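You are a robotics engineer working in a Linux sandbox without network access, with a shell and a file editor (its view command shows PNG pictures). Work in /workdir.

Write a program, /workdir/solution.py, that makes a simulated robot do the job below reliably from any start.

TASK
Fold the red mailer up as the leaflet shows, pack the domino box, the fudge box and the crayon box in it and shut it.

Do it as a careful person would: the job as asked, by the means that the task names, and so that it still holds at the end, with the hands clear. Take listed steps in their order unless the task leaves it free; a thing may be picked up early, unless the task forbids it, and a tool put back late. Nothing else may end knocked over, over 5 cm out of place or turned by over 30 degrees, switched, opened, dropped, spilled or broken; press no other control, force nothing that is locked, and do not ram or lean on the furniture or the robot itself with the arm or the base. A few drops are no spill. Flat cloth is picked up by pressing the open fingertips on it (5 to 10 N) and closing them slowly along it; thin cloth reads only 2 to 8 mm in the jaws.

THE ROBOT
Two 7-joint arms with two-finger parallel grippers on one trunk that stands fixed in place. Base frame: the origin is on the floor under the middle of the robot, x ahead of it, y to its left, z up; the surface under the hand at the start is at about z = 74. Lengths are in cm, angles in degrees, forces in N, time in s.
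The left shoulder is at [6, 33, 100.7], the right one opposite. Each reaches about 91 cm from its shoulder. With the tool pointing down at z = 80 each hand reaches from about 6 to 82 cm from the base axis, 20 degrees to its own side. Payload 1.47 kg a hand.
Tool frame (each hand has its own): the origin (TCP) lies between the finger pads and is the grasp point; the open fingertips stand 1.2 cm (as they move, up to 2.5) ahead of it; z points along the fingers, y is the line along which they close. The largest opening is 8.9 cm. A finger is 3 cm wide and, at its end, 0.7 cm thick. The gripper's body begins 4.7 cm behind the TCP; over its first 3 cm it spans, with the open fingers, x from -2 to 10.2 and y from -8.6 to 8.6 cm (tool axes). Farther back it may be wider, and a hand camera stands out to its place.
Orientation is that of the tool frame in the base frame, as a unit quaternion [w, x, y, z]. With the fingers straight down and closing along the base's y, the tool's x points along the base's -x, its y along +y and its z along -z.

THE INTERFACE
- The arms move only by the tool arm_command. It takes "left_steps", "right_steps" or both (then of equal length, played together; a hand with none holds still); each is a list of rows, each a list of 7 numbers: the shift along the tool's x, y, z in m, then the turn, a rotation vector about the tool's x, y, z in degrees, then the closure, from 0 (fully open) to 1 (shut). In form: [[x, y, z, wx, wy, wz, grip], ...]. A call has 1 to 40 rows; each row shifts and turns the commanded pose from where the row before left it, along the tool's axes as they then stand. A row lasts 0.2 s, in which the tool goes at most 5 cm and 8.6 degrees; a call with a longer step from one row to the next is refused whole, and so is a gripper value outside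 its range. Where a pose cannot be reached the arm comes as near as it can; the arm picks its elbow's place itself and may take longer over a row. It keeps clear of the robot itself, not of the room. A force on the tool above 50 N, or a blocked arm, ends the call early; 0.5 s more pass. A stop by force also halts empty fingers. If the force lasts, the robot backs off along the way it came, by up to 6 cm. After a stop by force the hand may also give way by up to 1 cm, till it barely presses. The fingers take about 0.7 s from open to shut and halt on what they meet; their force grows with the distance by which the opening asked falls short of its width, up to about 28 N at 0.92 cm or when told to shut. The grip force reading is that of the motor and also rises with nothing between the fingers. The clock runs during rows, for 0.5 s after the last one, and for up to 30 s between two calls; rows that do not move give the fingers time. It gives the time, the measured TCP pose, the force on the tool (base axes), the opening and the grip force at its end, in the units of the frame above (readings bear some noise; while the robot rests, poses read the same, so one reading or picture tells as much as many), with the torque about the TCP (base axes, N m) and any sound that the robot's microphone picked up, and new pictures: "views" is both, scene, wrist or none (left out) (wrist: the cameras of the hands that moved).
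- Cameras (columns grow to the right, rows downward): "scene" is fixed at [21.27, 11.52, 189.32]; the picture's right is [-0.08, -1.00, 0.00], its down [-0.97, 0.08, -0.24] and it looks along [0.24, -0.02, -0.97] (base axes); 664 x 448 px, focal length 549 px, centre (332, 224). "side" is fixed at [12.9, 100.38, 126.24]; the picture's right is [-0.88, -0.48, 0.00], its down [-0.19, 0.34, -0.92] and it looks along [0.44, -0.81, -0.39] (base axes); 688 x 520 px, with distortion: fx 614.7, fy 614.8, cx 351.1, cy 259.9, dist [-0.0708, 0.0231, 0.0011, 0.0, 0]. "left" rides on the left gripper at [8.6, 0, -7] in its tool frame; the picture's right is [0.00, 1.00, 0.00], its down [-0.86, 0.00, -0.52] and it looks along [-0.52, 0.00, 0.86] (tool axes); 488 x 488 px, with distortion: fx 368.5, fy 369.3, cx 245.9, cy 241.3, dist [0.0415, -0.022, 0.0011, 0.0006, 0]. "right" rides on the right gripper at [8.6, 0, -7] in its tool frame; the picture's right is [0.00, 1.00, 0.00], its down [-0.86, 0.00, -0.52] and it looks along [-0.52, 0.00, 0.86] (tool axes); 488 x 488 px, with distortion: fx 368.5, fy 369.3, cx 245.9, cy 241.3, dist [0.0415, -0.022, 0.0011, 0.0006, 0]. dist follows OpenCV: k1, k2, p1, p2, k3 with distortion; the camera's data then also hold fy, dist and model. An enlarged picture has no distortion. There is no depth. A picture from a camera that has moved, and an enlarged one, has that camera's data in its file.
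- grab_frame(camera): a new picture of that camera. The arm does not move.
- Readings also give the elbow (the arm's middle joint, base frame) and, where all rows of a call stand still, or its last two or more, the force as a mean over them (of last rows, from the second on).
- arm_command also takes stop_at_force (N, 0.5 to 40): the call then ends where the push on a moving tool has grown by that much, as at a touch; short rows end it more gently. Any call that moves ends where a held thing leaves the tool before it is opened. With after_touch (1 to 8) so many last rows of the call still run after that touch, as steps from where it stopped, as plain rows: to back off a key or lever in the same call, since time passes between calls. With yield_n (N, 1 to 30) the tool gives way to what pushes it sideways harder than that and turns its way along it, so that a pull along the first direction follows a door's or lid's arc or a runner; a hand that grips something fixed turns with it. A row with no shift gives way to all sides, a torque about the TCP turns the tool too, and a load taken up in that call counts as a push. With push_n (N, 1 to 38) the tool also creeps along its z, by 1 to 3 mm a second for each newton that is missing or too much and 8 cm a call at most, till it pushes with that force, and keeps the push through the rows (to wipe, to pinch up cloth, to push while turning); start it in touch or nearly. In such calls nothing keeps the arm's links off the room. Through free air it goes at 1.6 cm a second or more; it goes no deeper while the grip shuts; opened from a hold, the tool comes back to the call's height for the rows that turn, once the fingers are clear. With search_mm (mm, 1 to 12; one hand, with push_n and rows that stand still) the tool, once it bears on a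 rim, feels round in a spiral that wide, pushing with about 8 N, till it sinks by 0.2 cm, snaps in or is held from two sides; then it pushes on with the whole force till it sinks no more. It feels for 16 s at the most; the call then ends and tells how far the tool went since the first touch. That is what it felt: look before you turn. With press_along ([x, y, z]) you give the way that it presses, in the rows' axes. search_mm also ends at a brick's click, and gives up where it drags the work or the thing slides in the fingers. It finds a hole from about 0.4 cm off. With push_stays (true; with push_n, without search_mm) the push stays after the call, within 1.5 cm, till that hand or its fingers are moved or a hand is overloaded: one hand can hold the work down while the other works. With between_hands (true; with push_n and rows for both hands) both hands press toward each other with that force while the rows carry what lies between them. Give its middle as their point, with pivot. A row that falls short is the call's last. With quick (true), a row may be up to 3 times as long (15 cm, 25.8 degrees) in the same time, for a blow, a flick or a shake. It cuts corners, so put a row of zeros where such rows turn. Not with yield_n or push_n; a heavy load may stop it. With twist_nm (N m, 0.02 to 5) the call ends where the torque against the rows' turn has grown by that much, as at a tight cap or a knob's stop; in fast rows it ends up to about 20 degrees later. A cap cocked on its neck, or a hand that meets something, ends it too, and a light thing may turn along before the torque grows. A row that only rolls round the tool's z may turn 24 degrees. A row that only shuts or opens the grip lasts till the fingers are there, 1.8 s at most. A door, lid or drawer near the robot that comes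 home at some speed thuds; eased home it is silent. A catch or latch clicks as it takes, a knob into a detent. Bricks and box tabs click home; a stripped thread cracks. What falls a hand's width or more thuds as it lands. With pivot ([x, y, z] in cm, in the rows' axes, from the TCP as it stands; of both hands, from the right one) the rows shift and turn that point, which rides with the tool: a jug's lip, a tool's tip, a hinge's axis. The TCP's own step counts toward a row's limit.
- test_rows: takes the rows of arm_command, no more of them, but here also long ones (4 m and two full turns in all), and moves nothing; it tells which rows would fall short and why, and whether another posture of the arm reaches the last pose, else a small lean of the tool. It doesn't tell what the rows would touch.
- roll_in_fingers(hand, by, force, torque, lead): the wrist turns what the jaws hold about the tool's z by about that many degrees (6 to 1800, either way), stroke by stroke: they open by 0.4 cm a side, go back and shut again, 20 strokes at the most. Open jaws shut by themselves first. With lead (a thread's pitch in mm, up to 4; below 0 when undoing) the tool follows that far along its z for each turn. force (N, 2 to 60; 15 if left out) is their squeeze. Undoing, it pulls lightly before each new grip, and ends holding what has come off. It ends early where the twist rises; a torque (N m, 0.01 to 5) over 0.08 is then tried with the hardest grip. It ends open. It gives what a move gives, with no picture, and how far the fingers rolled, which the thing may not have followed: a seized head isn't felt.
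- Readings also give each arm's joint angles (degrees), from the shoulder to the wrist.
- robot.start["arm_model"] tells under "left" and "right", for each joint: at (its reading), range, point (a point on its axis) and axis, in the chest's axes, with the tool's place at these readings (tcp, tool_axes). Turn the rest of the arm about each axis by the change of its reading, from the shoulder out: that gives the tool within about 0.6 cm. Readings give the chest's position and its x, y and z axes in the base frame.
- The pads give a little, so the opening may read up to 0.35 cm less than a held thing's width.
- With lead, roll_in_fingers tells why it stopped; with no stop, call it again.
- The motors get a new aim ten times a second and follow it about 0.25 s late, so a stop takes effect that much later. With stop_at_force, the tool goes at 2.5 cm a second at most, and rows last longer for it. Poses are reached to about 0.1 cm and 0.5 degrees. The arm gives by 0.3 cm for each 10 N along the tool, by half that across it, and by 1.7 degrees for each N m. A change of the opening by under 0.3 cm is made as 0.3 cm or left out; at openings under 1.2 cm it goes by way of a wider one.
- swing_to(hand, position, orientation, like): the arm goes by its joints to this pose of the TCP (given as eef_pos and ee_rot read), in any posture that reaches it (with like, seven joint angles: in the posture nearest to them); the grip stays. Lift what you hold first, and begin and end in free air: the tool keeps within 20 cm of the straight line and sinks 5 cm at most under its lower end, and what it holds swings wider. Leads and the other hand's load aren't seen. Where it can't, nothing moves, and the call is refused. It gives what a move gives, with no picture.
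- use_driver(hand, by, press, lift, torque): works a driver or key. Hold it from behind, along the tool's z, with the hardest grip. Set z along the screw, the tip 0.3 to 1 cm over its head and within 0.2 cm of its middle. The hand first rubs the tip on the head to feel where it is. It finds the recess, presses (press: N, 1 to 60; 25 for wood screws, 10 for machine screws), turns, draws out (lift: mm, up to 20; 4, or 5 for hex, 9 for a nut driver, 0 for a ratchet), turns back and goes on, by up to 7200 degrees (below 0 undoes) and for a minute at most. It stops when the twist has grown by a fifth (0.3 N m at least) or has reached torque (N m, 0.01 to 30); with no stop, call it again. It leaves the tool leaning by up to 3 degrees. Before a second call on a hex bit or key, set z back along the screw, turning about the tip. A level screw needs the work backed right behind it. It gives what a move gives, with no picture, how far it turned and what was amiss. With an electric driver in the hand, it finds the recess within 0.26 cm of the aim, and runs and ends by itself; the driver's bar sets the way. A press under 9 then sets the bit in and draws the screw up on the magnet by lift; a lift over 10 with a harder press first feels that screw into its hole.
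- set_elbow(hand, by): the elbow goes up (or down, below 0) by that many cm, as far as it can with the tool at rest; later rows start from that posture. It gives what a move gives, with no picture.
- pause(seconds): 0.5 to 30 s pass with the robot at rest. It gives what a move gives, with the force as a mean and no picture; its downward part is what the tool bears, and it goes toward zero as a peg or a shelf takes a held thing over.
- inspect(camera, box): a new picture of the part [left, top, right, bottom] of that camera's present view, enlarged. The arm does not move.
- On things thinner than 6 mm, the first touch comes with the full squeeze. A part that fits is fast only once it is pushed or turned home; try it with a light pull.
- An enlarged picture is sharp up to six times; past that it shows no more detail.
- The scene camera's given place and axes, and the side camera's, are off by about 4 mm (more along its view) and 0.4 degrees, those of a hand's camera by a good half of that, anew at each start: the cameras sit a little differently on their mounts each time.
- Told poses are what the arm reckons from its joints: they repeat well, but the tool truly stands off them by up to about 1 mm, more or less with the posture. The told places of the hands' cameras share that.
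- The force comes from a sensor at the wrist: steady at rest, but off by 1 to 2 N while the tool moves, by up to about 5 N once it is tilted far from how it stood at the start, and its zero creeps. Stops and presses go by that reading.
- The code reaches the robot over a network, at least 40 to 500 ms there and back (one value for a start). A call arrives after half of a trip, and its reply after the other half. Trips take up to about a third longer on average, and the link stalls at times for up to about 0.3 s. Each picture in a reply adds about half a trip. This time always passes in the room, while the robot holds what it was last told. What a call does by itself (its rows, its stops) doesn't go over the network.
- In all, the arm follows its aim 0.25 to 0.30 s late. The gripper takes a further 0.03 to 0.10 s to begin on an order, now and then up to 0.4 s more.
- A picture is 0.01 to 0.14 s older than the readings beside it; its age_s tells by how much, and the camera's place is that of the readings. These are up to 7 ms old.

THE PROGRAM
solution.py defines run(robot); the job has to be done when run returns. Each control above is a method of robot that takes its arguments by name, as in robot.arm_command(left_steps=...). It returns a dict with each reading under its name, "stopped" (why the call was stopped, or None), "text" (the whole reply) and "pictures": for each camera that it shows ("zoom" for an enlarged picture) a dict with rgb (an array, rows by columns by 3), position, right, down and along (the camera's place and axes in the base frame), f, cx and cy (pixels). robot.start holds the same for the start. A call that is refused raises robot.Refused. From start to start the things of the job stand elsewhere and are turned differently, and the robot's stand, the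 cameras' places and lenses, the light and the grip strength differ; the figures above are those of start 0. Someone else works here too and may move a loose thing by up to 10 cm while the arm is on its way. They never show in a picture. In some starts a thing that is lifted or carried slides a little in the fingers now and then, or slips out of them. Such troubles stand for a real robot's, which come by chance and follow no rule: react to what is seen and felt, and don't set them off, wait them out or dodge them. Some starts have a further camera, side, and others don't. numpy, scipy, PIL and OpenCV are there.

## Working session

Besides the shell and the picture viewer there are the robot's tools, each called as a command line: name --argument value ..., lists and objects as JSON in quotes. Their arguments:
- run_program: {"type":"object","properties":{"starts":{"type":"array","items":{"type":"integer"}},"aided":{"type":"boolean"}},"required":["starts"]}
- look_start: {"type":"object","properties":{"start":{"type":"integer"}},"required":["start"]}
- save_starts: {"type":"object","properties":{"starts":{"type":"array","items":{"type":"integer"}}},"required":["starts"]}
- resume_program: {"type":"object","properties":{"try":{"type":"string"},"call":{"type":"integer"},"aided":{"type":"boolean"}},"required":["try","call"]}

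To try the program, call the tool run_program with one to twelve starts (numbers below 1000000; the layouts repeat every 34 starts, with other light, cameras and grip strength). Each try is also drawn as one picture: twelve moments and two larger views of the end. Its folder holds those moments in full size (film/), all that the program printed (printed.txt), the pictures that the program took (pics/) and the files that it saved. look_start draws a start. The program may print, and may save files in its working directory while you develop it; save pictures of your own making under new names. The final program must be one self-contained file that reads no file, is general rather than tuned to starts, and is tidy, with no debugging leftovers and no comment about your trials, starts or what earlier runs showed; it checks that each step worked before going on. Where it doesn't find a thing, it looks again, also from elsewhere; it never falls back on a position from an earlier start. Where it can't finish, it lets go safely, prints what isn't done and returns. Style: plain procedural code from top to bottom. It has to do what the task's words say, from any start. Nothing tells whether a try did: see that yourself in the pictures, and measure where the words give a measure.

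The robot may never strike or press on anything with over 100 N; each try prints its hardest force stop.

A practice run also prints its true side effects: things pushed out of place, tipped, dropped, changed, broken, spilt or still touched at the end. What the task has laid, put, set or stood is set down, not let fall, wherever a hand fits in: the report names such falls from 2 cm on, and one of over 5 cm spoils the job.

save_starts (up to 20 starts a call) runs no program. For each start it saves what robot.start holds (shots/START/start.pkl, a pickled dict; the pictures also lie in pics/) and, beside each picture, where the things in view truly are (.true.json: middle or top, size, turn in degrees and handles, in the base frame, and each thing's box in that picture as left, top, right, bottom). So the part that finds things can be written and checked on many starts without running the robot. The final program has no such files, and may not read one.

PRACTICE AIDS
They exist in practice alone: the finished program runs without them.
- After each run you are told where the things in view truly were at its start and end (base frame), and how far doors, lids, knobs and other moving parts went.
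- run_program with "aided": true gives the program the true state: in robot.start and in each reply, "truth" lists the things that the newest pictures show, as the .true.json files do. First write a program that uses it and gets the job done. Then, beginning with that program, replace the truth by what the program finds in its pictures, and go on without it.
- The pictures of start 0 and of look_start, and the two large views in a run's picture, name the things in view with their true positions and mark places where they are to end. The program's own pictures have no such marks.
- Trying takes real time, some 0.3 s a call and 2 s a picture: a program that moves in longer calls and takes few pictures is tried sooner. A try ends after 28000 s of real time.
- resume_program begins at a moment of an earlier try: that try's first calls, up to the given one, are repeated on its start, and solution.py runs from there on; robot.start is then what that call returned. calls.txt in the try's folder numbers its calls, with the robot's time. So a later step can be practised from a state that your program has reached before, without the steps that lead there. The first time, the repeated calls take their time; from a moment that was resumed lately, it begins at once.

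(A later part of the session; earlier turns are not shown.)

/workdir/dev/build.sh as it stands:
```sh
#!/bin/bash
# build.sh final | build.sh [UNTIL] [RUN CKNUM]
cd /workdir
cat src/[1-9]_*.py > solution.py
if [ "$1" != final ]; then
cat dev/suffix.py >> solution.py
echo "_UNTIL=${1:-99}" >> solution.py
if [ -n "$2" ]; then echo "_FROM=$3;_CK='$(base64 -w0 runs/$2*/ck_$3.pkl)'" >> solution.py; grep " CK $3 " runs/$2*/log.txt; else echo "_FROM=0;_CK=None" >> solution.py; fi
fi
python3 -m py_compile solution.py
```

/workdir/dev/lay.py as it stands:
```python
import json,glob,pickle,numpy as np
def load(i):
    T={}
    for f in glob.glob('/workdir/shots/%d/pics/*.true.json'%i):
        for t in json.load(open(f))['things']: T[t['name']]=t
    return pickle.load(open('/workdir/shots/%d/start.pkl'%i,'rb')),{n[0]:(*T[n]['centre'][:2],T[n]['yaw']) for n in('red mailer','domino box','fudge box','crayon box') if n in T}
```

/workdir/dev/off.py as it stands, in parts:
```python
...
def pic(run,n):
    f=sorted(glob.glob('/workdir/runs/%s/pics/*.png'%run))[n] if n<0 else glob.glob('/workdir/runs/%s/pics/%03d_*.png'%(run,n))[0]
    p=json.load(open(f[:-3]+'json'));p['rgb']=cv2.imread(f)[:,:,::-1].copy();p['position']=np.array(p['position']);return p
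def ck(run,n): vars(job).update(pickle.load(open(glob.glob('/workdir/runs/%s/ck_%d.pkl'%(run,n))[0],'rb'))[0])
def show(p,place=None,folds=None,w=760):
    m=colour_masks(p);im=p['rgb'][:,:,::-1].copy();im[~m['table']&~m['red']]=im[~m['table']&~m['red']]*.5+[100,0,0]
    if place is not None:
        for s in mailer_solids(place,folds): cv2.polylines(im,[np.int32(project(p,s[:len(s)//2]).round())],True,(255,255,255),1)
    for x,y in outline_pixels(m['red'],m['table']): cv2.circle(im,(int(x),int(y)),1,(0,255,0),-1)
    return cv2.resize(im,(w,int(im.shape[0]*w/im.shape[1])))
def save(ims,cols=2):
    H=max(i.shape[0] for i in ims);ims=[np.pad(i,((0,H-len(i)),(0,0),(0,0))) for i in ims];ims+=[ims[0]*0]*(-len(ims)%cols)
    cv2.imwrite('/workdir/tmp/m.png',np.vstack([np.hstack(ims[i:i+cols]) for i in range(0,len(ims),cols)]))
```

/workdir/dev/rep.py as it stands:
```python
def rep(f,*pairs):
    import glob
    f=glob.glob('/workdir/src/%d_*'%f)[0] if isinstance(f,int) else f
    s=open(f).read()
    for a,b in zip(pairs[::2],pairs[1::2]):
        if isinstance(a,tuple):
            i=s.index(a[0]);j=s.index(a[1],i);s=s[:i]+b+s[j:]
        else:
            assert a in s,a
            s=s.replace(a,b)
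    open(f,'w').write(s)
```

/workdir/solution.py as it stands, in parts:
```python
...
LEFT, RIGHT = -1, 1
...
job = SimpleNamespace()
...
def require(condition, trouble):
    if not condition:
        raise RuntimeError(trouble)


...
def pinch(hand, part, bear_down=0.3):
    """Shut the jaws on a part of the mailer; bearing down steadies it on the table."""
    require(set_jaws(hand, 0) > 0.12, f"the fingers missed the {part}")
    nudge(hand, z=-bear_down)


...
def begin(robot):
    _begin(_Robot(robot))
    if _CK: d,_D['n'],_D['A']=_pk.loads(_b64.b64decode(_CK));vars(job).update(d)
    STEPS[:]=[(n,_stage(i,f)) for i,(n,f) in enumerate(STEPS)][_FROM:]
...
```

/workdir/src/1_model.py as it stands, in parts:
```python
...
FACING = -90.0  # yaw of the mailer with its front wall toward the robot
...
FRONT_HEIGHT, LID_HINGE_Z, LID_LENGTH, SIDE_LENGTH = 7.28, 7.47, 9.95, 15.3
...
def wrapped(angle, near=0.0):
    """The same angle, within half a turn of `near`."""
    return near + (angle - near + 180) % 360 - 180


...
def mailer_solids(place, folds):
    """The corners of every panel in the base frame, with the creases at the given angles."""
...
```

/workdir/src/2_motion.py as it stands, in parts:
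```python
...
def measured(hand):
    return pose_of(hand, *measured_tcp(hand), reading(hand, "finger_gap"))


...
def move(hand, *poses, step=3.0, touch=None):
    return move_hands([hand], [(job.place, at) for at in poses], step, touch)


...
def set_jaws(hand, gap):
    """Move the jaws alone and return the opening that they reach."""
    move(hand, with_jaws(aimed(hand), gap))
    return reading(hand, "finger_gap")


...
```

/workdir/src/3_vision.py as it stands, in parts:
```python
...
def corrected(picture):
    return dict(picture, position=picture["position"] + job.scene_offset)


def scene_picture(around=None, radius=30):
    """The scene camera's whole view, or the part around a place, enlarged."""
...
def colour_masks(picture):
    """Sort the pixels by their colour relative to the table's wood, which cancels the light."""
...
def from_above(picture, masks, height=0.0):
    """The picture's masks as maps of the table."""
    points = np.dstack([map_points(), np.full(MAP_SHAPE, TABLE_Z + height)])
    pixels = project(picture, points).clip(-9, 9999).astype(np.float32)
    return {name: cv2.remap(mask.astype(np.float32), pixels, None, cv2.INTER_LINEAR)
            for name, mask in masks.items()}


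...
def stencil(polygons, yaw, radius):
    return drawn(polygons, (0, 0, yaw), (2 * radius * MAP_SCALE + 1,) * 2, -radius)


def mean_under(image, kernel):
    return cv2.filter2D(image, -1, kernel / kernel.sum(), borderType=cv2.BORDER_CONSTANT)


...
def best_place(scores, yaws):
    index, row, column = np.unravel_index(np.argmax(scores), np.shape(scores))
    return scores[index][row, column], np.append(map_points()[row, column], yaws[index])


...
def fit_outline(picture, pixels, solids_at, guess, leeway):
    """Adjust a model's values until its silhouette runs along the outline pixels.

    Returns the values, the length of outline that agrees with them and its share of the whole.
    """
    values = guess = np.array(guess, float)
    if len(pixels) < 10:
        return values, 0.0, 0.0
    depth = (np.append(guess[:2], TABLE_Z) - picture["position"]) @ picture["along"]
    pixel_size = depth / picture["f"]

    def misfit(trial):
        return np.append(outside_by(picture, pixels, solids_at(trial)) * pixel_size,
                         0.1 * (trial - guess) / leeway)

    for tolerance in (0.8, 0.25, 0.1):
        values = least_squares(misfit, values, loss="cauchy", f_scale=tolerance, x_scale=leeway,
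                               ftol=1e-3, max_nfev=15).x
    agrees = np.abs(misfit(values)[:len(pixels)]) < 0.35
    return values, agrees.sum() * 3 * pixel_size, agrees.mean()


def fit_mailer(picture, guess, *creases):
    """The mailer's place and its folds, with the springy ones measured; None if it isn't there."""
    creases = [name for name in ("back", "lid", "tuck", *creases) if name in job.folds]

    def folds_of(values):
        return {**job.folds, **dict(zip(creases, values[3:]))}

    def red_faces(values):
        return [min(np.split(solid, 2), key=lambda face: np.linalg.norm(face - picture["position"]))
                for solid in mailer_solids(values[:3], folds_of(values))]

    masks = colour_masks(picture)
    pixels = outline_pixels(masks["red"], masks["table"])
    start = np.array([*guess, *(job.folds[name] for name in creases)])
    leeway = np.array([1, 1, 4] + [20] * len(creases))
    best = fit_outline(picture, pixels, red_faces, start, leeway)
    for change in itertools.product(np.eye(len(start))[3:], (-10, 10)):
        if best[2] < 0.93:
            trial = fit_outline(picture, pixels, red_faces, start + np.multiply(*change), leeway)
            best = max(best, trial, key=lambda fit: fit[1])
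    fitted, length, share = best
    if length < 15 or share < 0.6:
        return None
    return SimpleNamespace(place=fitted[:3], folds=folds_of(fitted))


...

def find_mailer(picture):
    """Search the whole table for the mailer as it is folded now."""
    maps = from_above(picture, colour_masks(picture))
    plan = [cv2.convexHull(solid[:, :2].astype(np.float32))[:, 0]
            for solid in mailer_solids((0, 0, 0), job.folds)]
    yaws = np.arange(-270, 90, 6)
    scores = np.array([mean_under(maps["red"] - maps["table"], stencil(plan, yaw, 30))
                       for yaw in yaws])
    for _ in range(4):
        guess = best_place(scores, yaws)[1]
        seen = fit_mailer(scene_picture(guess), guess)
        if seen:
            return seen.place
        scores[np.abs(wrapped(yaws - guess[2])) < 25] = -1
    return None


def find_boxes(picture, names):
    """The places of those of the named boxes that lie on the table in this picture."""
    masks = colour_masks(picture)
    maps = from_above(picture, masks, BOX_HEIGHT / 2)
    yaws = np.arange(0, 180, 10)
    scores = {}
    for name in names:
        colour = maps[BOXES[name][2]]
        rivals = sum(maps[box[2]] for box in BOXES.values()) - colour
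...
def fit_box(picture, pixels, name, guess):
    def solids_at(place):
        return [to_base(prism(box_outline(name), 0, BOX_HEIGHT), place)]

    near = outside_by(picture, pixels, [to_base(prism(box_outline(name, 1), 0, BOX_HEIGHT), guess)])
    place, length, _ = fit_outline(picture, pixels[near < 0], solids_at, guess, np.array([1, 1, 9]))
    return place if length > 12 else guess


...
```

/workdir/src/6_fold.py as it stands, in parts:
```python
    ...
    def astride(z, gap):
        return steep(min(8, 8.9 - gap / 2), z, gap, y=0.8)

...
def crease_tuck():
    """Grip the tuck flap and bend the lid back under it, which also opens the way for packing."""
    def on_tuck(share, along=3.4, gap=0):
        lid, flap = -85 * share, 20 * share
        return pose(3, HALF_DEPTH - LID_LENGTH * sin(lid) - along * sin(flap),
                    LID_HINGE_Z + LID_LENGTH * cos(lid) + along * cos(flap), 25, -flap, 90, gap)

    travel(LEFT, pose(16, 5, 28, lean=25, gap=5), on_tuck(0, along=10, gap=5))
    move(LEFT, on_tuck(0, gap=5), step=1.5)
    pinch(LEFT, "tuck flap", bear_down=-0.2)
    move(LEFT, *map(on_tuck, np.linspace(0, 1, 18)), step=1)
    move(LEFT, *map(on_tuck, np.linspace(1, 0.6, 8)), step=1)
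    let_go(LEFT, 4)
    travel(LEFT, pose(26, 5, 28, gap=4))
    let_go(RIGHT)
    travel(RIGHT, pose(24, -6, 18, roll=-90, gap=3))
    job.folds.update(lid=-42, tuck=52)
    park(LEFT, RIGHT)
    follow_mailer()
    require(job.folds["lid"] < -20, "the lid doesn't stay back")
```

resume_program --try "043_start10" --call 62 --aided true

```text
start 10: the program ran to its end; ended at 243 s after 35 calls; force stops 0; side effects: none; picture: runs/044_start10/film.png
truly, at the start (base frame, cm): red mailer middle [55.3, 8.5, 74.1], turned -87.0 degrees; domino box middle [73.2, -34.3, 74.8], turned 5.0 degrees; red mailer inside top [55.7, 8.6, 74.3], turned -87.0 degrees; fudge box middle [70.4, 32.0, 74.8], turned -129.0 degrees; crayon box middle [84.9, -9.7, 74.8], turned -89.0 degrees; red mailer left front ear middle [46.1, 18.4, 74.1], turned to -0.0 degrees (shut 90.0, open 0.0); red mailer left outer wall middle [54.7, 20.5, 74.1], turned to -0.0 degrees (shut 90.0, open 0.0); red mailer left wall top middle [54.5, 24.5, 74.1], turned to 0.0 degrees (shut 90.0, open 0.0); red mailer left inner wall middle [54.3, 28.4, 74.1], turned to 0.0 degrees (shut 90.0, open 0.0); red mailer right front ear middle [47.2, -2.2, 74.1], turned to -0.0 degrees (shut 90.0, open 0.0); red mailer right inner wall middle [56.3, -11.3, 74.1], turned to 0.0 degrees (shut 90.0, open 0.0); red mailer front wall middle [46.5, 8.1, 74.1], turned to -0.0 degrees (shut 90.0, open 0.0); red mailer right wall top middle [56.1, -7.4, 74.1], turned to 0.0 degrees (shut 90.0, open 0.0); red mailer right outer wall middle [55.9, -3.5, 74.1], turned to -0.0 degrees (shut 90.0, open 0.0); red mailer left back ear middle [63.4, 19.2, 74.1], turned to 0.0 degrees (shut 90.0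, open 0.0); red mailer back wall middle [64.1, 9.0, 74.1], turned to -0.0 degrees (shut 90.0, open 0.0)
truly, at the end (base frame, cm): red mailer middle [48.3, 0.4, 74.1], turned -89.0 degrees; domino box middle [73.2, -34.3, 74.8], turned 5.0 degrees; red mailer inside top [48.7, 0.4, 74.3], turned -89.0 degrees; fudge box middle [50.0, 40.0, 74.8], turned 90.0 degrees; crayon box middle [84.9, -9.7, 74.8], turned -89.0 degrees
truly, parts that move: red mailer left front ear turns from 90 (shut) to 0 (open) degrees: -0 at the start, -0.3 to -0 on the way, -0.3 at the end; red mailer left outer wall turns from 90 (shut) to 0 (open) degrees: -0 at the start, -0 to 0.3 on the way, 0 at the end; red mailer left wall top turns from 90 (shut) to 0 (open) degrees: 0 at the start, 0 to 0.1 on the way, 0.1 at the end; red mailer left inner wall turns from 90 (shut) to 0 (open) degrees: 0 at the start, 0 to 0.1 on the way, 0 at the end; red mailer right front ear turns from 90 (shut) to 0 (open) degrees: -0 at the start, -0.3 to 166.8 on the way, 86.3 at the end; red mailer right inner wall turns from 90 (shut) to 0 (open) degrees: 0 at the start, -0.2 to 0 on the way, -0.1 at the end; red mailer front wall turns from 90 (shut) to 0 (open) degrees: -0 at the start, -0 to 88.6 on the way, 67.2 at the end; red mailer right wall top turns from 90 (shut) to 0 (open) degrees: 0 at the start, 0 to 1.5 on the way, 0.2 at the end
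Stopped: the back wall doesn't come upright.
Not done: folding the ears in, closing the left wall, closing the right wall, folding the lid's wings, folding the tuck flap, packing the boxes, shutting the lid
```

```bash
cd /workdir; python3 dev/sum.py 44 74-120; ls runs/044_start10/pics
```

```text
## 044_start10 Stopped: the back wall doesn't come upright. Not done: folding the ears in, closing the le
74 fold_ears:921 |r[13. 2.1 3.9] g0.0 F[-1 0 0] M[-0.1 -0.4] -0 rbe88
75 fold_ears:922 |r[20.1 -0. 10.] g0.0 F[-1 0 0] M[-0.1 -0.4] -0
76 fit [48.6 0.3 -88.9 56.6] len116 sh0.99 err[0.05, 0.27] 0.4
77 stand_walls:939 |r[8.1 -3. 9.] g3.0 F[-1 0 0] M[-0. -0.3] -0
78 stand_walls:941 |r[8.1 0.7 3.1] g3.0 F[0 1 0] M[-0. -0.3] -0
79 stand_walls:942 |r[8.1 0.6 2.7] g3.0 F[-1 1 1] M[-0.1 -0.4] -0 stopped in row 7 (right hand): the force on the tool changed by as much as was asked; the commanded pose
80 stand_walls:944 |r[8.1 0.6 2.6] g3.0 F[0 1 7] M[-0.1 -0.4] -0
81 let_go:330 |l[2.2 -5.6 5.] g3.0 F[1 1 0] M[-0.1 -0.4] -0
82 let_go:331 |l[8.6 -5.8 11.3] g3.0 F[0 1 0] M[-0.1 -0.4] -0
83 let_go:331 SW |l[8.5 -5.8 11.1] g3.0 F[0 1 0] M[-0.1 -0.4] -0
84 stand_walls:946 |l[3.5 22.6 10.4] g0.0 F[1 1 0] M[-0.1 -0.4] -0
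85 stand_walls:947 |l[3.5 6. 20.2] g0.0 F[0 1 0] M[-0.2 -0.4] -0 B90
86 pinch:842 |r[8. 0.6 2.6] g0.3 F[0 -1 9] M[-0. -0.3] -1 rfe88
87 pinch:843 |r[8. 0.6 2.6] g0.3 F[-1 0 3] M[-0. -0.3] -1
88 stand_walls:949 |l[18. 10.6 19.5] g0.0 F[0 1 0] M[-0.1 -0.3] -1
89 stand_walls:950 |l[22. -0. 16.] g0.0 F[0 1 0] M[-0.1 -0.3] -1
90 fit [48.6 0.3 -89.5 79.8] len96 sh0.98 err[0.13, 0.28] 0.5
90 FAIL the back wall doesn't come upright
91 let_go:330 |l[21.9 -0.2 16.] g1.5 F[0 1 0] M[-0.1 -0.3] -1
92 let_go:331 |l[28.4 -0.3 22.4] g1.5 F[0 1 0] M[-0.1 -0.3] -1
94 let_go:330 |r[8. 0.6 2.6] g1.8 F[0 0 1] M[-0.1 -0.3] 0 F83 B64
95 let_go:331 |r[8.1 -4.1 9.9] g1.8 F[-1 0 0] M[-0.1 -0.3] 0 F67 rfe86
082_zoom.json
082_zoom.png
089_zoom.json
089_zoom.png
099_zoom.json
099_zoom.png
116_zoom.json
116_zoom.png
```

```bash
cd /workdir; cat > tmp/e.py <<'EOF'
import sys; sys.path.insert(0,'dev')
from rep import rep
rep(3,'''    creases = [name for name in ("back", "lid", "tuck", *creases) if name in job.folds]
''','''    creases = [*job.springy, *creases]
''')
rep(6,'''    job.folds.update(front=85, back=22)
''','''    job.folds.update(front=85, back=22)
    job.springy = ["back"]
''',
'''    require(job.folds["back"] > 82, "the back wall doesn't come upright")
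''','''    require(job.folds["back"] > 73, "the back wall doesn't stay upright")
    job.folds["back"], job.springy = 89, []
''',
'''    job.folds.update(lid=-42, tuck=52)
''','''    job.folds.update(lid=-42, tuck=52)
    job.springy = ["lid", "tuck"]
''',
'''    pinch(RIGHT, "ears", bear_down=0)
''','''    pinch(RIGHT, "ears", bear_down=0.1)
''')
rep(7,'job.clicks, job.folds, job.scene_offset = 0, {}, np.zeros(3)','job.folds, job.springy = {}, []\n    job.clicks, job.scene_offset = 0, np.zeros(3)')
EOF
python3 tmp/e.py; dev/build.sh 99 043_start10 3; sed -i 's/;vars(job).update(d)/;vars(job).update(d,springy=["back"])/' solution.py
```

```text
62 CK 3 t 156.9
```

resume_program --try "043_start10" --call 62 --aided true

```text
start 10: the program ran to its end; ended at 727 s after 255 calls; force stops 0; side effects: none; picture: runs/045_start10/film.png
truly, at the start (base frame, cm): red mailer middle [55.3, 8.5, 74.1], turned -87.0 degrees; domino box middle [73.2, -34.3, 74.8], turned 5.0 degrees; red mailer inside top [55.7, 8.6, 74.3], turned -87.0 degrees; fudge box middle [70.4, 32.0, 74.8], turned -129.0 degrees; crayon box middle [84.9, -9.7, 74.8], turned -89.0 degrees; red mailer left front ear middle [46.1, 18.4, 74.1], turned to -0.0 degrees (shut 90.0, open 0.0); red mailer left outer wall middle [54.7, 20.5, 74.1], turned to -0.0 degrees (shut 90.0, open 0.0); red mailer left wall top middle [54.5, 24.5, 74.1], turned to 0.0 degrees (shut 90.0, open 0.0); red mailer left inner wall middle [54.3, 28.4, 74.1], turned to 0.0 degrees (shut 90.0, open 0.0); red mailer right front ear middle [47.2, -2.2, 74.1], turned to -0.0 degrees (shut 90.0, open 0.0); red mailer right inner wall middle [56.3, -11.3, 74.1], turned to 0.0 degrees (shut 90.0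, open 0.0); red mailer front wall middle [46.5, 8.1, 74.1], turned to -0.0 degrees (shut 90.0, open 0.0); red mailer right wall top middle [56.1, -7.4, 74.1], turned to 0.0 degrees (shut 90.0, open 0.0); red mailer right outer wall middle [55.9, -3.5, 74.1], turned to -0.0 degrees (shut 90.0, open 0.0); red mailer left back ear middle [63.4, 19.2, 74.1], turned to 0.0 degrees (shut 90.0, open 0.0); red mailer back wall middle [64.1, 9.0, 74.1], turned to -0.0 degrees (shut 90.0, open 0.0)
truly, at the end (base frame, cm): red mailer middle [48.7, 0.1, 74.1], turned -88.0 degrees; domino box middle [75.2, -11.7, 74.8], turned 169.0 degrees; red mailer inside top [49.1, 0.1, 74.3], turned -88.0 degrees; fudge box middle [50.0, 40.0, 74.8], turned 90.0 degrees; crayon box middle [84.9, -9.7, 74.8], turned -89.0 degrees; red mailer right lid wing middle [55.5, -6.7, 86.9], turned to 92.1 degrees (shut 90.0, open 0.0); red mailer tuck flap middle [60.0, 0.6, 92.1], turned to 51.4 degrees (shut 90.0, open 0.0); red mailer lid middle [57.3, 0.4, 85.2], turned to -40.9 degrees (shut 90.0, open 0.0); red mailer right back ear middle [51.9, -7.8, 77.7], turned to 89.5 degrees (shut 90.0, open 0.0); red mailer back wall middle [53.9, 0.3, 77.8], turned to 89.2 degrees (shut 90.0, open 0.0); red mailer right wall top middle [49.0, -7.9, 81.4], turned to 93.2 degrees (shut 90.0, open 0.0); red mailer right outer wall middle [49.0, -8.3, 77.8], turned to 89.6 degrees (shut 90.0, open 0.0); red mailer right inner wall middle [49.0, -7.6, 77.9], turned to 86.3 degrees (shut 90.0, open 0.0); red mailer left lid wing middle [54.9, 7.4, 86.9], turned to 92.3 degrees (shut 90.0, open 0.0); red mailer right front ear middle [46.1, -8.0, 77.7], turned to 89.5 degrees (shut 90.0, open 0.0);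 red mailer left back ear middle [51.3, 8.2, 77.7], turned to 89.5 degrees (shut 90.0, open 0.0)
truly, parts that move: red mailer left front ear turns from 90 (shut) to 0 (open) degrees: -0 at the start, -0.3 to 164.5 on the way, 89.5 at the end; red mailer left outer wall turns from 90 (shut) to 0 (open) degrees: -0 at the start, -0 to 90.3 on the way, 89.6 at the end; red mailer left wall top turns from 90 (shut) to 0 (open) degrees: 0 at the start, 0 to 98.7 on the way, 92.1 at the end; red mailer left inner wall turns from 90 (shut) to 0 (open) degrees: 0 at the start, 0 to 99.2 on the way, 87.4 at the end; red mailer right front ear turns from 90 (shut) to 0 (open) degrees: -0 at the start, -0.3 to 166.3 on the way, 89.5 at the end; red mailer right inner wall turns from 90 (shut) to 0 (open) degrees: 0 at the start, -0.2 to 110 on the way, 86.3 at the end; red mailer front wall turns from 90 (shut) to 0 (open) degrees: -0 at the start, -0 to 90.4 on the way, 89.9 at the end; red mailer right wall top turns from 90 (shut) to 0 (open) degrees: 0 at the start, 0 to 98.6 on the way, 93.2 at the end
Stopped: a pose is out of the arm's reach.
Not done: packing the boxes, shutting the lid
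The right hand is hindered: a pose is out of the arm's reach
The right hand is hindered: a pose is out of the arm's reach
```

```bash
cd /workdir; python3 dev/sum.py 45
```

```text
## 045_start10 Stopped: a pose is out of the arm's reach. Not done: packing the boxes, shutting the lid T
  97 CK 4 t 254.0 .1,.2,0 .0,.3,0 .2,.3,-0
  123 CK 5 t 302.3 .1,.3,0
  159 CK 6 t 358.4 .1,.2,1 .3,.3,1 .3,.3,1 .3,.3,1
  185 CK 7 t 419.5 .1,.3,1 .1,.4,1 .0,.2,1
  200 CK 8 t 451.4 .1,.5,0
313 FAIL a pose is out of the arm's reach
313 lower_into_m:1110 |r[22.1 -10.2 3.4] g5.2 F[1 1 -1] M[-3.5 3.2] 88 right hand out of reach, approached as far as the arm can: row 19 (row 19: the arm is stretched; short by 1.7 cm and 4.
316 FAIL a pose is out of the arm's reach
316 let_go:331 |r[21.9 -10.2 7.1] g6.7 F[1 1 0] M[-3.5 3.2] 88 right hand out of reach, approached as far as the arm can: row 2 (row 2: the arm is stretched; short by 1.2 cm and 0.0 degrees)
317 FAIL a pose is out of the arm's reach
317 park:319 |r[21.8 -10.1 8.8] g6.7 F[1 1 0] M[-3.5 3.2] 88 right hand out of reach, approached as far as the arm can: row 1 (row 1: the arm is stretched; short by 0.9 cm and 0.0 degrees)
```

```bash
cd /workdir; python3 dev/sum.py 45 200-320 | cut -c1-140 | head -70
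```

```text
## 045_start10 Stopped: a pose is out of the arm's reach. Not done: packing the boxes, shutting the lid T
200 fit [49.2 0.1 -87.6 -38.8 50.2] len68 sh0.99 err[0.06, 0.54] 0.4
200 CK 8 t 451.4
200 ===== pack_boxes
204 fit [50.3 6. -172.7 -76.9 -106.1] len41 sh0.59
204 fit [50.3 6.2 -170.6 -65.4 -111.5] len41 sh0.59
204 fit [50.9 3.9 -170.5 -45.4 227.7] len35 sh0.51 err[-3.67, 2.33] -82.5
204 fit [50.3 6. -173.1 -81.3 821.3] len36 sh0.53
204 fit [50.4 6. -172.9 -137.2 -389.8] len40 sh0.58
205 fit [52. -2.2 11.3 -15.6 -143.] len30 sh0.45 err[2.39, 3.18] 99.3
205 fit [52. -2.2 11.2 -375.4 30.6] len30 sh0.45 err[2.39, 3.19] 99.2
205 fit [52.3 -2.7 5.9 234.5 -1170.] len37 sh0.54 err[2.97, 3.53] 93.9
205 fit [52.6 -3.3 -0.2 -23. 29.2] len39 sh0.57 err[3.49, 3.82] 87.8
205 fit [51.8 -2. 12.6 -14.4 -144.2] len31 sh0.46 err[2.23, 3.02] 100.6
206 fit [47. -0. -87.4 -55.6 -1011.1] len59 sh0.88 err[0.07, -1.69] 0.6
206 fit [49.2 0.1 -87.5 -39.5 104.2] len66 sh0.97 err[0.06, 0.53] 0.5
206 fit [85.1 -9.6 92.] len26 sh1.00
206 fit [73.7 -34.1 5.8] len30 sh0.92
206 fit [49.9 39.7 86.8] len19 sh0.66
206 boxes c[85.1 -9.6 92.]err[0.2 0.1 1.] d[73.7 -34.1 5.8]err[0.5 0.2 0.8] f[49.9 39.7 86.8]err[-0.1 -0.3 -3.2]
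207 pick_up:671 |r[2.8 -0. 11.3] g8.5 F[0 0 0]
208 fit [73.2 -34.1 4.9] len35 sh1.00
208 boxes d[73.2 -34.1 4.9]err[0. 0.2 -0.1]
209 pick_up:677 |r[1.5 -0. 6.6] g8.5 F[0 0 0]
210 pick_up:678 |r[0.2 0. 1.7] g8.5 F[0 0 0]
211 pick_up:679 |r[0. -0. 0.9] g5.2 F[-1 0 0]
212 set_down:690 |r[0. -0. 3.4] g5.2 F[0 -1 -1]
214 set_down:691 |r[-0. 0. 3.2] g4.0 F[0 0 0]
215 let_go:330 |r[0.1 0. 3.7] g6.7 F[0 0 0]
216 let_go:331 |r[2.3 -0. 12.4] g6.7 F[0 0 0]
222 fit [50.3 6.2 -170.9 -65.2 -111.2] len42 sh0.61
222 fit [50.3 6. -173. -82.4 108.5] len37 sh0.54
222 fit [50.9 3.9 -170.5 -45.5 227.8] len35 sh0.52 err[-3.67, 2.31] -82.5
222 fit [50.3 6.2 -170.8 -65.5 405.1] len38 sh0.56
222 fit [50.4 6.1 -170.4 -114.3 110.7] len35 sh0.52
222 fit [85.1 -9.6 91.8] len26 sh1.00
222 fit [53.5 -39.2 79.1] len20 sh0.62
222 fit [49.9 39.7 86.8] len20 sh0.69
222 boxes c[85.1 -9.6 91.8]err[0.2 0.1 0.8] d[53.5 -39.2 79.1]err[0.2 -0.1 1.1] f[49.9 39.7 86.8]err[-0.1 -0.3 -3.2]
223 pick_up:671 |r[0. -0. 11.4] g8.6 F[-1 0 0]
224 fit [53.1 -39.1 77.7] len34 sh1.00
224 boxes d[53.1 -39.1 77.7]err[-0.2 0. -0.3]
225 pick_up:677 |r[-0. -0. 6.4] g8.6 F[0 0 0]
226 pick_up:678 |r[-0.1 -0. 1.5] g8.6 F[-1 0 0]
227 pick_up:679 |r[-0.1 -0. 0.6] g5.2 F[0 0 1]
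228 lower_into_m:1108 |r[0. -0. 3.1] g5.2 F[-1 0 -1]
229 lower_into_m:1110 |r[26. -6. 3.3] g5.2 F[0 0 -1] M[2.5 5.7] 83
230 fit [50.3 6.2 -171. -64.9 -1911.2] len41 sh0.59
230 fit [50.3 6.2 -170.8 -64.7 -111.3] len41 sh0.59
230 fit [50.4 6. -173.6 -80.9 -988.3] len39 sh0.56
230 fit [50.4 6. -173.6 -81.8 76.] len41 sh0.59
230 fit [50.3 6.2 -171. -65.5 -830.5] len40 sh0.58
231 set_down:690 |r[26. -6. 3.4] g5.2 F[0 0 -1] M[2.5 5.7] 83
232 set_down:691 |r[26. -5.9 3.4] g5.2 F[-1 0 -1]
234 set_down:693 |r[0.1 0.1 0.7] g5.2 F[-1 0 -1]
235 let_go:330 |r[0.2 0.2 1.] g6.7 F[-1 0 0]
236 let_go:331 |r[0.2 0.2 10.] g6.7 F[0 0 0]
237 let_go:331 SW |r[0. 0. 9.9] g6.7 F[-1 0 0]
243 fit [50.3 6.2 -170.8 -65.2 -111.5] len42 sh0.61
243 fit [50.4 6. -173.2 -81.7 101.3] len36 sh0.52
243 fit [50.7 3.8 -171.1 -53.1 40.4] len37 sh0.53 err[-3.67, 2.18] -83.1
243 fit [50.4 6. -173.5 -81.4 824.4] len36 sh0.52
243 fit [50.4 6. -173. -136.4 109.7] len40 sh0.58
243 fit [85.1 -9.6 91.8] len26 sh1.00
243 fit [53.3 -39.4 77.6] len19 sh0.59
243 fit [49.9 39.7 86.8] len19 sh0.66
243 boxes c[85.1 -9.6 91.8]err[0.2 0.1 0.8] d[53.3 -39.4 77.6]err[0. -0.2 -0.4] f[49.9 39.7 86.8]err[-0.1 -0.3 -3.2]
244 pick_up:671 |r[-0.1 0. 11.4] g8.5 F[-1 0 0]
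245 fit [53. -39.2 77.7] len34 sh1.00
245 boxes d[53. -39.2 77.7]err[-0.3 0. -0.3]
```

View /workdir/runs/045_start10/film.png

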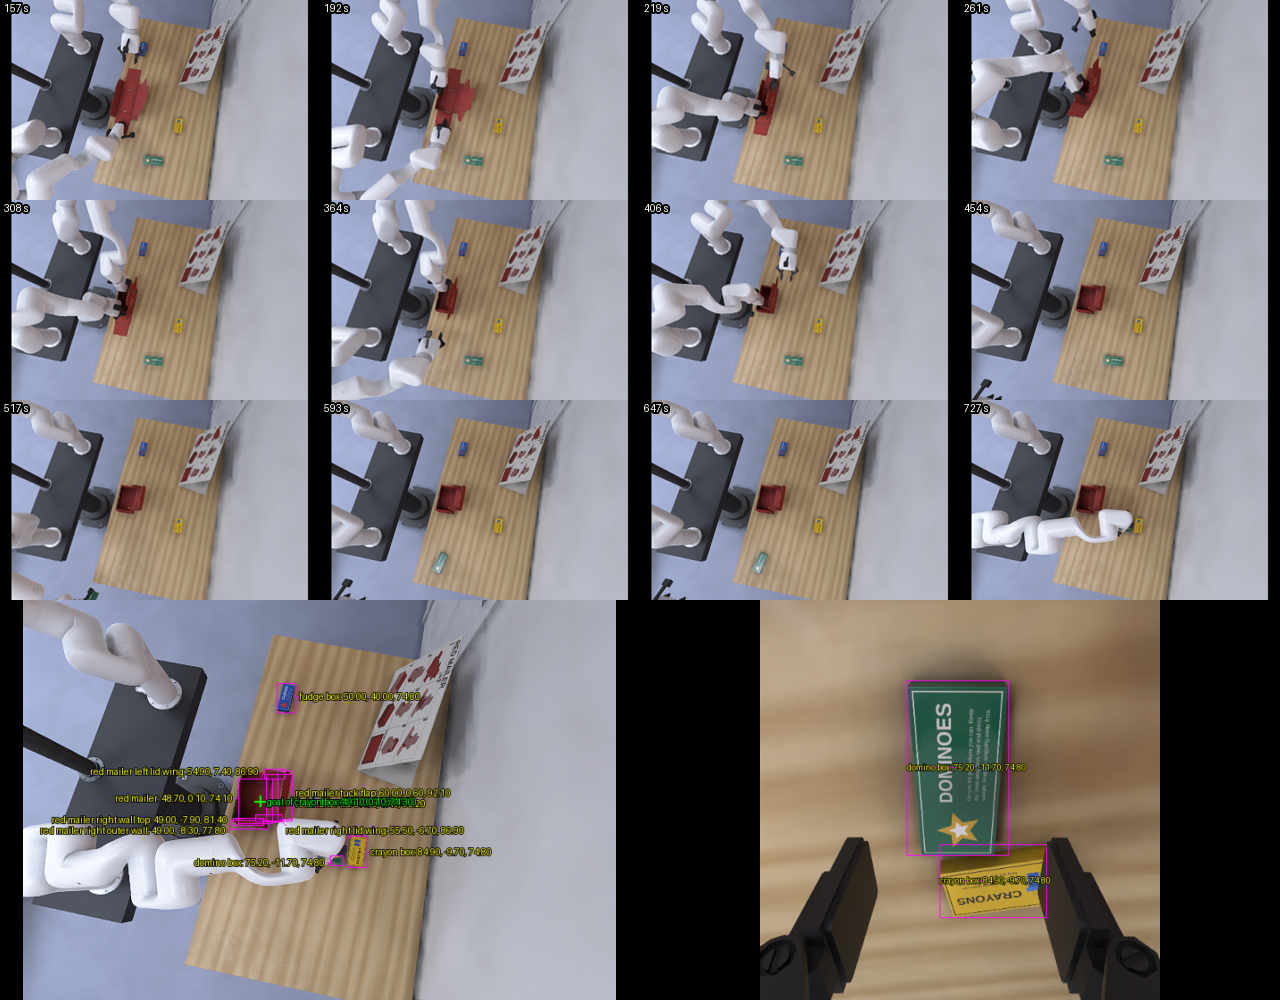

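```bash
cd /workdir; cat > tmp/e.py <<'EOF'
import sys; sys.path.insert(0,'dev')
from rep import rep
rep(3,'''                               ftol=1e-3, max_nfev=15).x''','''                               bounds=(guess - leeway, guess + leeway), ftol=1e-3, max_nfev=15).x''',
'0.1 * (trial - guess) / leeway)','0.3 * (trial - guess) / leeway)',
'np.array([1, 1, 4] + [20] * len(creases))','np.array([5, 5, 20] + [35] * len(creases))',
'np.array([1, 1, 9])','np.array([3, 3, 27])',
'return SimpleNamespace(place=fitted[:3], folds=folds_of(fitted))','return SimpleNamespace(place=fitted[:3], folds=folds_of(fitted), share=share)',
('def find_mailer','def find_boxes'),
'''def find_mailer(picture):
    """Look for the mailer where it was folded, then search the whole table for its shape."""
    fits = [fit_mailer(scene_picture(job.mailer, 25), job.mailer)] if job.folds else []
    maps = from_above(picture, colour_masks(picture), FRONT_HEIGHT if job.folds else 0)
    plan = [cv2.convexHull(solid[:, :2].astype(np.float32))[:, 0]
            for solid in mailer_solids((0, 0, 0), job.folds)]
    yaws = FACING + (np.arange(-42, 43, 6) if job.folds else np.arange(-180, 180, 6))
    scores = np.array([mean_under(maps["red"] - maps["table"], stencil(plan, yaw, 30))
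                       for yaw in yaws])
    while len(fits) < 5 and not any(seen and seen.share > 0.85 for seen in fits):
        guess = best_place(scores, yaws)[1]
        fits.append(fit_mailer(scene_picture(guess), guess))
        scores[np.abs(wrapped(yaws - guess[2])) < 20] -= 1
    best = max(filter(None, fits), key=lambda seen: seen.share, default=None)
    return best and best.place


''')
rep(6,'''    require(job.folds["lid"] < -20, "the lid doesn't stay back")
''','''    require(job.folds["lid"] < -20, "the lid doesn't stay back")
    job.mailer = job.place
''')
EOF
python3 tmp/e.py; ls runs/045_start10/pics | grep png | tr '\n' ' '; cat dev/vtest.py; python3 dev/sum.py 45 98-200 | cut -c1-130 | grep -v fit | head -64
```

```text
083_zoom.png 089_zoom.png 100_zoom.png 116_zoom.png 130_zoom.png 155_zoom.png 171_zoom.png 196_zoom.png 209_zoom.png 215_zoom.png 238_zoom.png 242_scene.png 243_zoom.png 244_zoom.png 245_zoom.png 247_right.png 261_scene.png 262_zoom.png 264_right.png 270_zoom.png 283_scene.png 284_zoom.png 286_right.png 292_zoom.png 305_scene.png 306_zoom.png 308_right.png 314_zoom.png 327_scene.png 328_zoom.png 330_right.png 336_zoom.png 349_scene.png 350_zoom.png 352_right.png import sys,time;sys.path.insert(0,'dev')
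from lay import load
for f in('1_model','2_motion','3_vision'): exec(open('src/%s.py'%f).read())
np.set_printoptions(precision=1,suppress=True,linewidth=200)
class Fake:
    def __init__(s,d): s.p=d['pictures']['scene']
    def grab_frame(s,camera): return {'pictures':{'scene':s.p}}
    def inspect(s,camera,box): return {'pictures':{'zoom':s.p}}
ims=[];V={}
for i in range(34):
    d,T=load(i);job.robot=Fake(d);job.folds={};job.scene_offset=np.zeros(3);t=time.time()
    try: v=survey(list(BOXES))
    except RuntimeError as e: print(i,e);continue
    V[i]=v
    e=v.mailer-T['r'];e[2]=wrapped(e[2])
    print(i,'%.1fs'%(time.time()-t),'edge %.1f'%v.edge,e,*[n[0]+str(np.r_[p[:2]-T[n[0]][:2]-e[:2],wrapped(2*(p[2]-T[n[0]][2]))/2]) for n,p in v.boxes.items()])
    m=from_above(job.scene,colour_masks(job.scene));im=np.dstack([m['table']*.6+m['blue']+m['glare'],m['table']*.6+m['green']+m['yellow']+m['glare'],m['table']*.6+m['red']+m['yellow']+m['glare']]).clip(0,1)*255
    im[v.clearance==0]=im[v.clearance==0]*.5+[70,0,40]
    ims.append(cv2.resize(np.uint8(im[::-1,::-1]),None,fx=.65,fy=.65,interpolation=cv2.INTER_AREA))
ims+=[ims[0]*0]*9
cv2.imwrite('tmp/m.png',np.vstack([np.hstack(ims[i*7:i*7+7]) for i in range(5)]))
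import pickle;pickle.dump(V,open('tmp/surveys.pkl','wb'))
## 045_start10 Stopped: a pose is out of the arm's reach. Not done: packing the boxes, shutting the lid T
98 close_left_s:1025 |l[38.1 -2. 17.9] g0.0 F[0 0 0] M[-0.2 -0.4] -1
99 start_side_c:968 |r[1.5 0.6 13.4] g0.3 F[1 0 2] M[-2.6 -0.3] 0 t44
100 start_side_c:969 |r[7.9 0.7 2.6] g0.3 F[-1 4 2] M[-0.1 -0.4] 0
102 close_side:992 |l[27.1 0.3 2.4] g0.0 F[0 0 0] M[-0. -0.3] -0
103 close_side:993 |l[12.1 0.3 12.6] g4.5 F[1 -1 0] M[-0. -0.3] -1 lO86 lT6 lI5
104 close_side:994 |l[6.9 0.3 7.9] g5.4 F[0 -1 2] M[-0. -0.3] -0 lfe90 lO90 lT82 lI11
105 close_side:997 |l[7.1 0.8 2.5] g3.8 F[-2 0 0] M[-0.1 -0.4] 0 lbe90 lT99 lI55
106 close_side:1001 |l[7.1 0.8 1.6] g3.8 F[-1 0 0] M[-0.1 -0.5] -0 F87 lI59
107 close_side:1002 |l[6.9 0.8 1.3] g3.8 F[4 -5 20] M[-0.1 -0.4] -0
108 close_side:1003 |l[7.5 0.8 2.7] g2.6 F[-4 0 -1] M[-0.2 -0.5] 0 lI65
109 close_side:1005 |l[7.7 1. 2.8] g1.9 F[2 0 4] M[-0.2 -0.4] -1 lT80 lI89
110 close_side:1007 |l[8.1 0.9 2.8] g2.6 F[0 0 0] M[-0. -0.4] -0 lI99
111 close_side:1005 |l[8.1 1. 2.9] g1.0 F[0 0 0] M[-0.1 -0.4] 0 lT81 heard: click
112 close_side:1008 |l[8. 0.8 2.6] g1.3 F[0 0 0] M[-0.1 -0.4] -0
113 close_side:1009 |l[8.1 0.8 3.6] g1.3 F[0 0 0] M[-0.1 -0.4] -0
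114 close_side:1010 |l[8.1 0.8 3.7] g1.0 F[1 -2 3] M[-0.1 -0.4] -0
115 close_side:1011 |l[8. 0.8 3.6] g1.0 F[1 -3 4] M[-0. -0.4] -1 stopped in row 9 (left hand): the force on the tool changed by as
116 close_side:1012 |l[8.1 0.8 3.6] g1.0 F[0 -1 0] M[-0. -0.4] 0
117 close_side:1013 |l[8.1 0.8 3.6] g3.0 F[0 0 0] M[-0. -0.4] -1 lI97
118 let_go:330 |l[8.1 0.8 3.6] g3.0 F[0 0 0] M[-0. -0.4] -1
119 let_go:331 |l[8.1 -1.4 12.3] g3.0 F[0 0 0] M[-0. -0.4] -0
120 let_go:331 SW |l[8.1 -1.4 12.3] g3.0 F[0 -1 0] M[-0. -0.4] -0
121 close_side:1017 |l[7.6 -0.1 8.5] g0.0 F[0 -1 0] M[-0. -0.4] -1
122 close_side:1018 |l[7.4 0. 7.8] g0.0 F[-1 -1 9] M[-0. -0.4] -1 lT92 lI87
123 close_side:1019 |l[7.7 0. 10.] g0.0 F[0 0 0] M[-0. -0.4] -1 lT94 lI86
123 CK 5 t 302.3
123 ===== close_right_side
125 close_right_:1033 |l[8. 0.3 10.] g4.0 F[0 0 0] M[-0.1 -0.2] -1
126 close_right_:1034 |l[8. 0.4 3.6] g4.0 F[0 -1 0] M[-0.1 -0.2] -1
127 pinch:842 |l[8. 0.4 3.5] g1.0 F[1 0 0] M[-0.1 -0.2] -0
128 pinch:843 |l[8. 0.4 3.5] g1.0 F[3 -2 7] M[-0.1 -0.2] -0
129 let_go:330 |r[7.9 0.8 2.6] g3.0 F[0 0 0] M[0. -0.2] -0 rfe86 rbe88
130 let_go:331 |r[7.9 -3.9 10.2] g3.0 F[0 0 0]
131 let_go:331 SW |r[7.9 -3.9 9.9] g3.0 F[0 0 0]
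132 close_right_:1037 |r[38. -2. 18.] g0.0 F[0 0 0]
133 start_side_c:968 |l[0.9 0.4 14.1] g1.0 F[-1 -1 0] M[2.4 -0.1] -0 t44
134 start_side_c:969 |l[8. 0.4 3.5] g1.0 F[1 -1 7]
135 close_right_:1039 |l[8. 0.4 3.5] g1.8 F[0 0 0]
136 close_right_:1040 |l[8. 0.4 3.5] g1.8 F[0 0 0]
137 pinch:842 |l[8.1 0.3 3.5] g1.0 F[0 0 0] lI87
138 pinch:843 |l[8. 0.4 3.5] g1.0 F[2 -2 7]
140 close_side:992 |r[27. 0.3 2.4] g0.0 F[0 0 0] M[-0.3 -0.2] -1
141 close_side:993 |r[12. 0.3 12.6] g4.5 F[0 1 0] M[-0.3 -0.2] -0 rT6 rI6
142 close_side:994 |r[6.9 0.3 7.9] g5.5 F[0 1 2] M[-0.3 -0.2] -1 rfe90 rbe90 rO90 rT82 rI11
143 close_side:997 |r[7. 0.7 2.6] g4.0 F[-2 0 1] M[-0.2 -0.2] -1 rT99 rI58
144 close_side:1001 |r[7. 0.8 1.7] g4.0 F[-1 0 1] M[-0.2 -0.2] -1 rI60
145 close_side:1002 |r[6.9 0.7 1.3] g4.0 F[4 -7 20] M[-0.2 -0.2] -1
146 close_side:1003 |r[7.4 0.7 2.7] g2.7 F[-4 0 -1] M[0.1 -0.3] -1 rI65
147 close_side:1005 |r[7.8 0.9 2.8] g1.0 F[3 1 5] M[-0.2 -0.1] -1 rT70 rI110
148 close_side:1008 |r[7.9 0.7 2.6] g1.3 F[-1 0 0] M[-0.1 -0.2] -1 rT80 rI99 heard: click
149 close_side:1009 |r[8. 0.8 3.6] g1.3 F[0 0 0] M[-0.1 -0.2] -1 rT82 rI97
150 close_side:1010 |r[8. 0.7 3.6] g1.0 F[-3 1 0] M[-0.1 -0.2] -1
151 close_side:1011 |r[8. 0.8 3.6] g1.0 F[-1 0 1] M[-0. -0.2] -1 stopped in row 9 (right hand): the force on the tool changed by a
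152 close_side:1012 |r[8. 0.9 3.6] g1.0 F[-3 1 0]
153 close_side:1013 |r[8. 0.7 3.6] g3.0 F[-1 0 0] M[-0.1 -0.2] -1
154 let_go:330 |r[8. 0.7 3.6] g3.0 F[-1 0 0] M[-0.1 -0.2] -1
155 let_go:331 |r[8.2 -1.3 12.3] g3.0 F[0 0 0] M[-0.1 -0.2] -0 F89
156 let_go:331 SW |r[8. -1.3 12.3] g3.0 F[-1 0 0] M[-0.1 -0.2] -0
157 close_side:1017 |r[7.7 -0. 8.5] g0.0 F[0 0 0] M[-0.1 -0.2] -1
158 close_side:1018 |r[7.5 0. 7.8] g0.0 F[2 -4 13] M[-0.1 -0.2] -1 rT94 rI85
159 close_side:1019 |r[7.7 0. 10.] g0.0 F[0 1 0] M[-0. -0.2] -1
159 CK 6 t 358.4
159 ===== fold_wings
```

```bash
cd /workdir; cat > tmp/e.py <<'EOF'
import sys; sys.path.insert(0,'dev')
from rep import rep
rep(6,'''        move(hand, astride(2.7, 1.3))
        move(hand, astride(3.7, 1.3))
        move(hand, astride(3.7, 0.5))
        move(hand, astride(1.7, 0.5), step=0.15, touch=25)
        move(hand, astride(measured(hand)[2], 0.5))
        set_jaws(hand, 3)
''','''        move(hand, astride(2.7, 1.3))
        if job.clicks == clicks:
            move(hand, astride(3.7, 1.3))
            move(hand, astride(3.7, 0.5))
            move(hand, astride(1.7, 0.5), step=0.15, touch=25)
            move(hand, astride(measured(hand)[2], 0.5))
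        set_jaws(hand, 3)
''')
EOF
python3 tmp/e.py; cat > tmp/t.py <<'EOF'
exec(open('dev/off.py').read())
import time
R='045_start10';ck(R,8);job.mailer=job.place.copy();P=corrected(pic(R,243));S=pic(R,242)
class Fake:
    def inspect(s,camera,box): return {'pictures':{'zoom':pic(R,243)}}
job.robot=Fake();job.scene=S
rng=np.random.default_rng(0)
for k in range(10):
    d=rng.normal(size=3)*[1.5,1.5,6];t=time.time();s=fit_mailer(P,job.place+d);print(d,s and (s.place,round(s.share,2),round(s.folds['lid']),round(s.folds['tuck'])),'%.1f'%(time.time()-t))
job.mailer=job.place+[7,7,0];print(find_mailer(corrected(S)))
EOF
python3 tmp/t.py; python3 dev/vtest.py | cut -c1-100 | awk 'NR%3==0'
```

```text
[ 0.19 -0.2   3.84] (array([ 49.23,   0.04, -87.63]), np.float64(0.99), -39, 50) 0.3
[ 0.16 -0.8   2.17] (array([ 49.23,   0.04, -87.63]), np.float64(0.99), -39, 50) 0.3
[ 1.96  1.42 -4.22] (array([ 49.23,   0.04, -87.63]), np.float64(0.99), -39, 50) 0.3
[-1.9  -0.93  0.25] (array([ 47.01,  -0.03, -87.21]), np.float64(0.86), -56, 67) 1.7
[-3.49 -0.33 -7.48] (array([ 47.01,  -0.03, -87.25]), np.float64(0.87), -56, 60) 1.9
[-1.1  -0.82 -1.9 ] (array([ 49.23,   0.04, -87.63]), np.float64(0.99), -39, 50) 0.4
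[ 0.62  1.56 -0.77] (array([ 49.23,   0.04, -87.63]), np.float64(0.99), -39, 50) 0.3
[ 2.05 -1.    2.11] (array([ 49.23,   0.04, -87.63]), np.float64(0.99), -39, 50) 0.3
[ 1.36  0.14 -4.46] (array([ 49.23,   0.05, -87.55]), np.float64(0.96), -41, 33) 0.3
[-1.38 -0.69  1.32] (array([ 49.23,   0.04, -87.63]), np.float64(0.99), -39, 50) 0.7
[ 49.23   0.06 -87.49]Traceback (most recent call last):
  File "/workdir/dev/vtest.py", line 12, in <module>
    try: v=survey(list(BOXES))
           ~~~~~~^^^^^^^^^^^^^
  File "<string>", line 282, in survey
  File "<string>", line 208, in find_mailer
  File "<string>", line 156, in fit_mailer
AttributeError: 'types.SimpleNamespace' object has no attribute 'springy'
```

```bash
cd /workdir; sed -i 's/job.folds={};/job.folds={};job.springy=[];/' dev/vtest.py; cat > tmp/t2.py <<'EOF'
exec(open('dev/off.py').read())
R='045_start10';ck(R,8);P=corrected(pic(R,238));print(P['rgb'].shape)
save([show(P,job.place,job.folds,700),cv2.resize(P['rgb'][:,:,::-1],(700,int(700*P['rgb'].shape[0]/P['rgb'].shape[1])))])
import pickle;V=pickle.load(open('tmp/surveys.pkl','rb'));print(np.sort([v.edge for v in V.values()]).round())
EOF
python3 tmp/t2.py
```

```text
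(448, 664, 3)
[24. 24. 25. 26. 26. 29. 29. 29. 29. 30. 30. 30. 30. 30. 30. 30. 30. 31. 34. 34. 34. 34. 35. 35. 35. 35. 38. 39. 39. 39. 39. 40. 46.]
```

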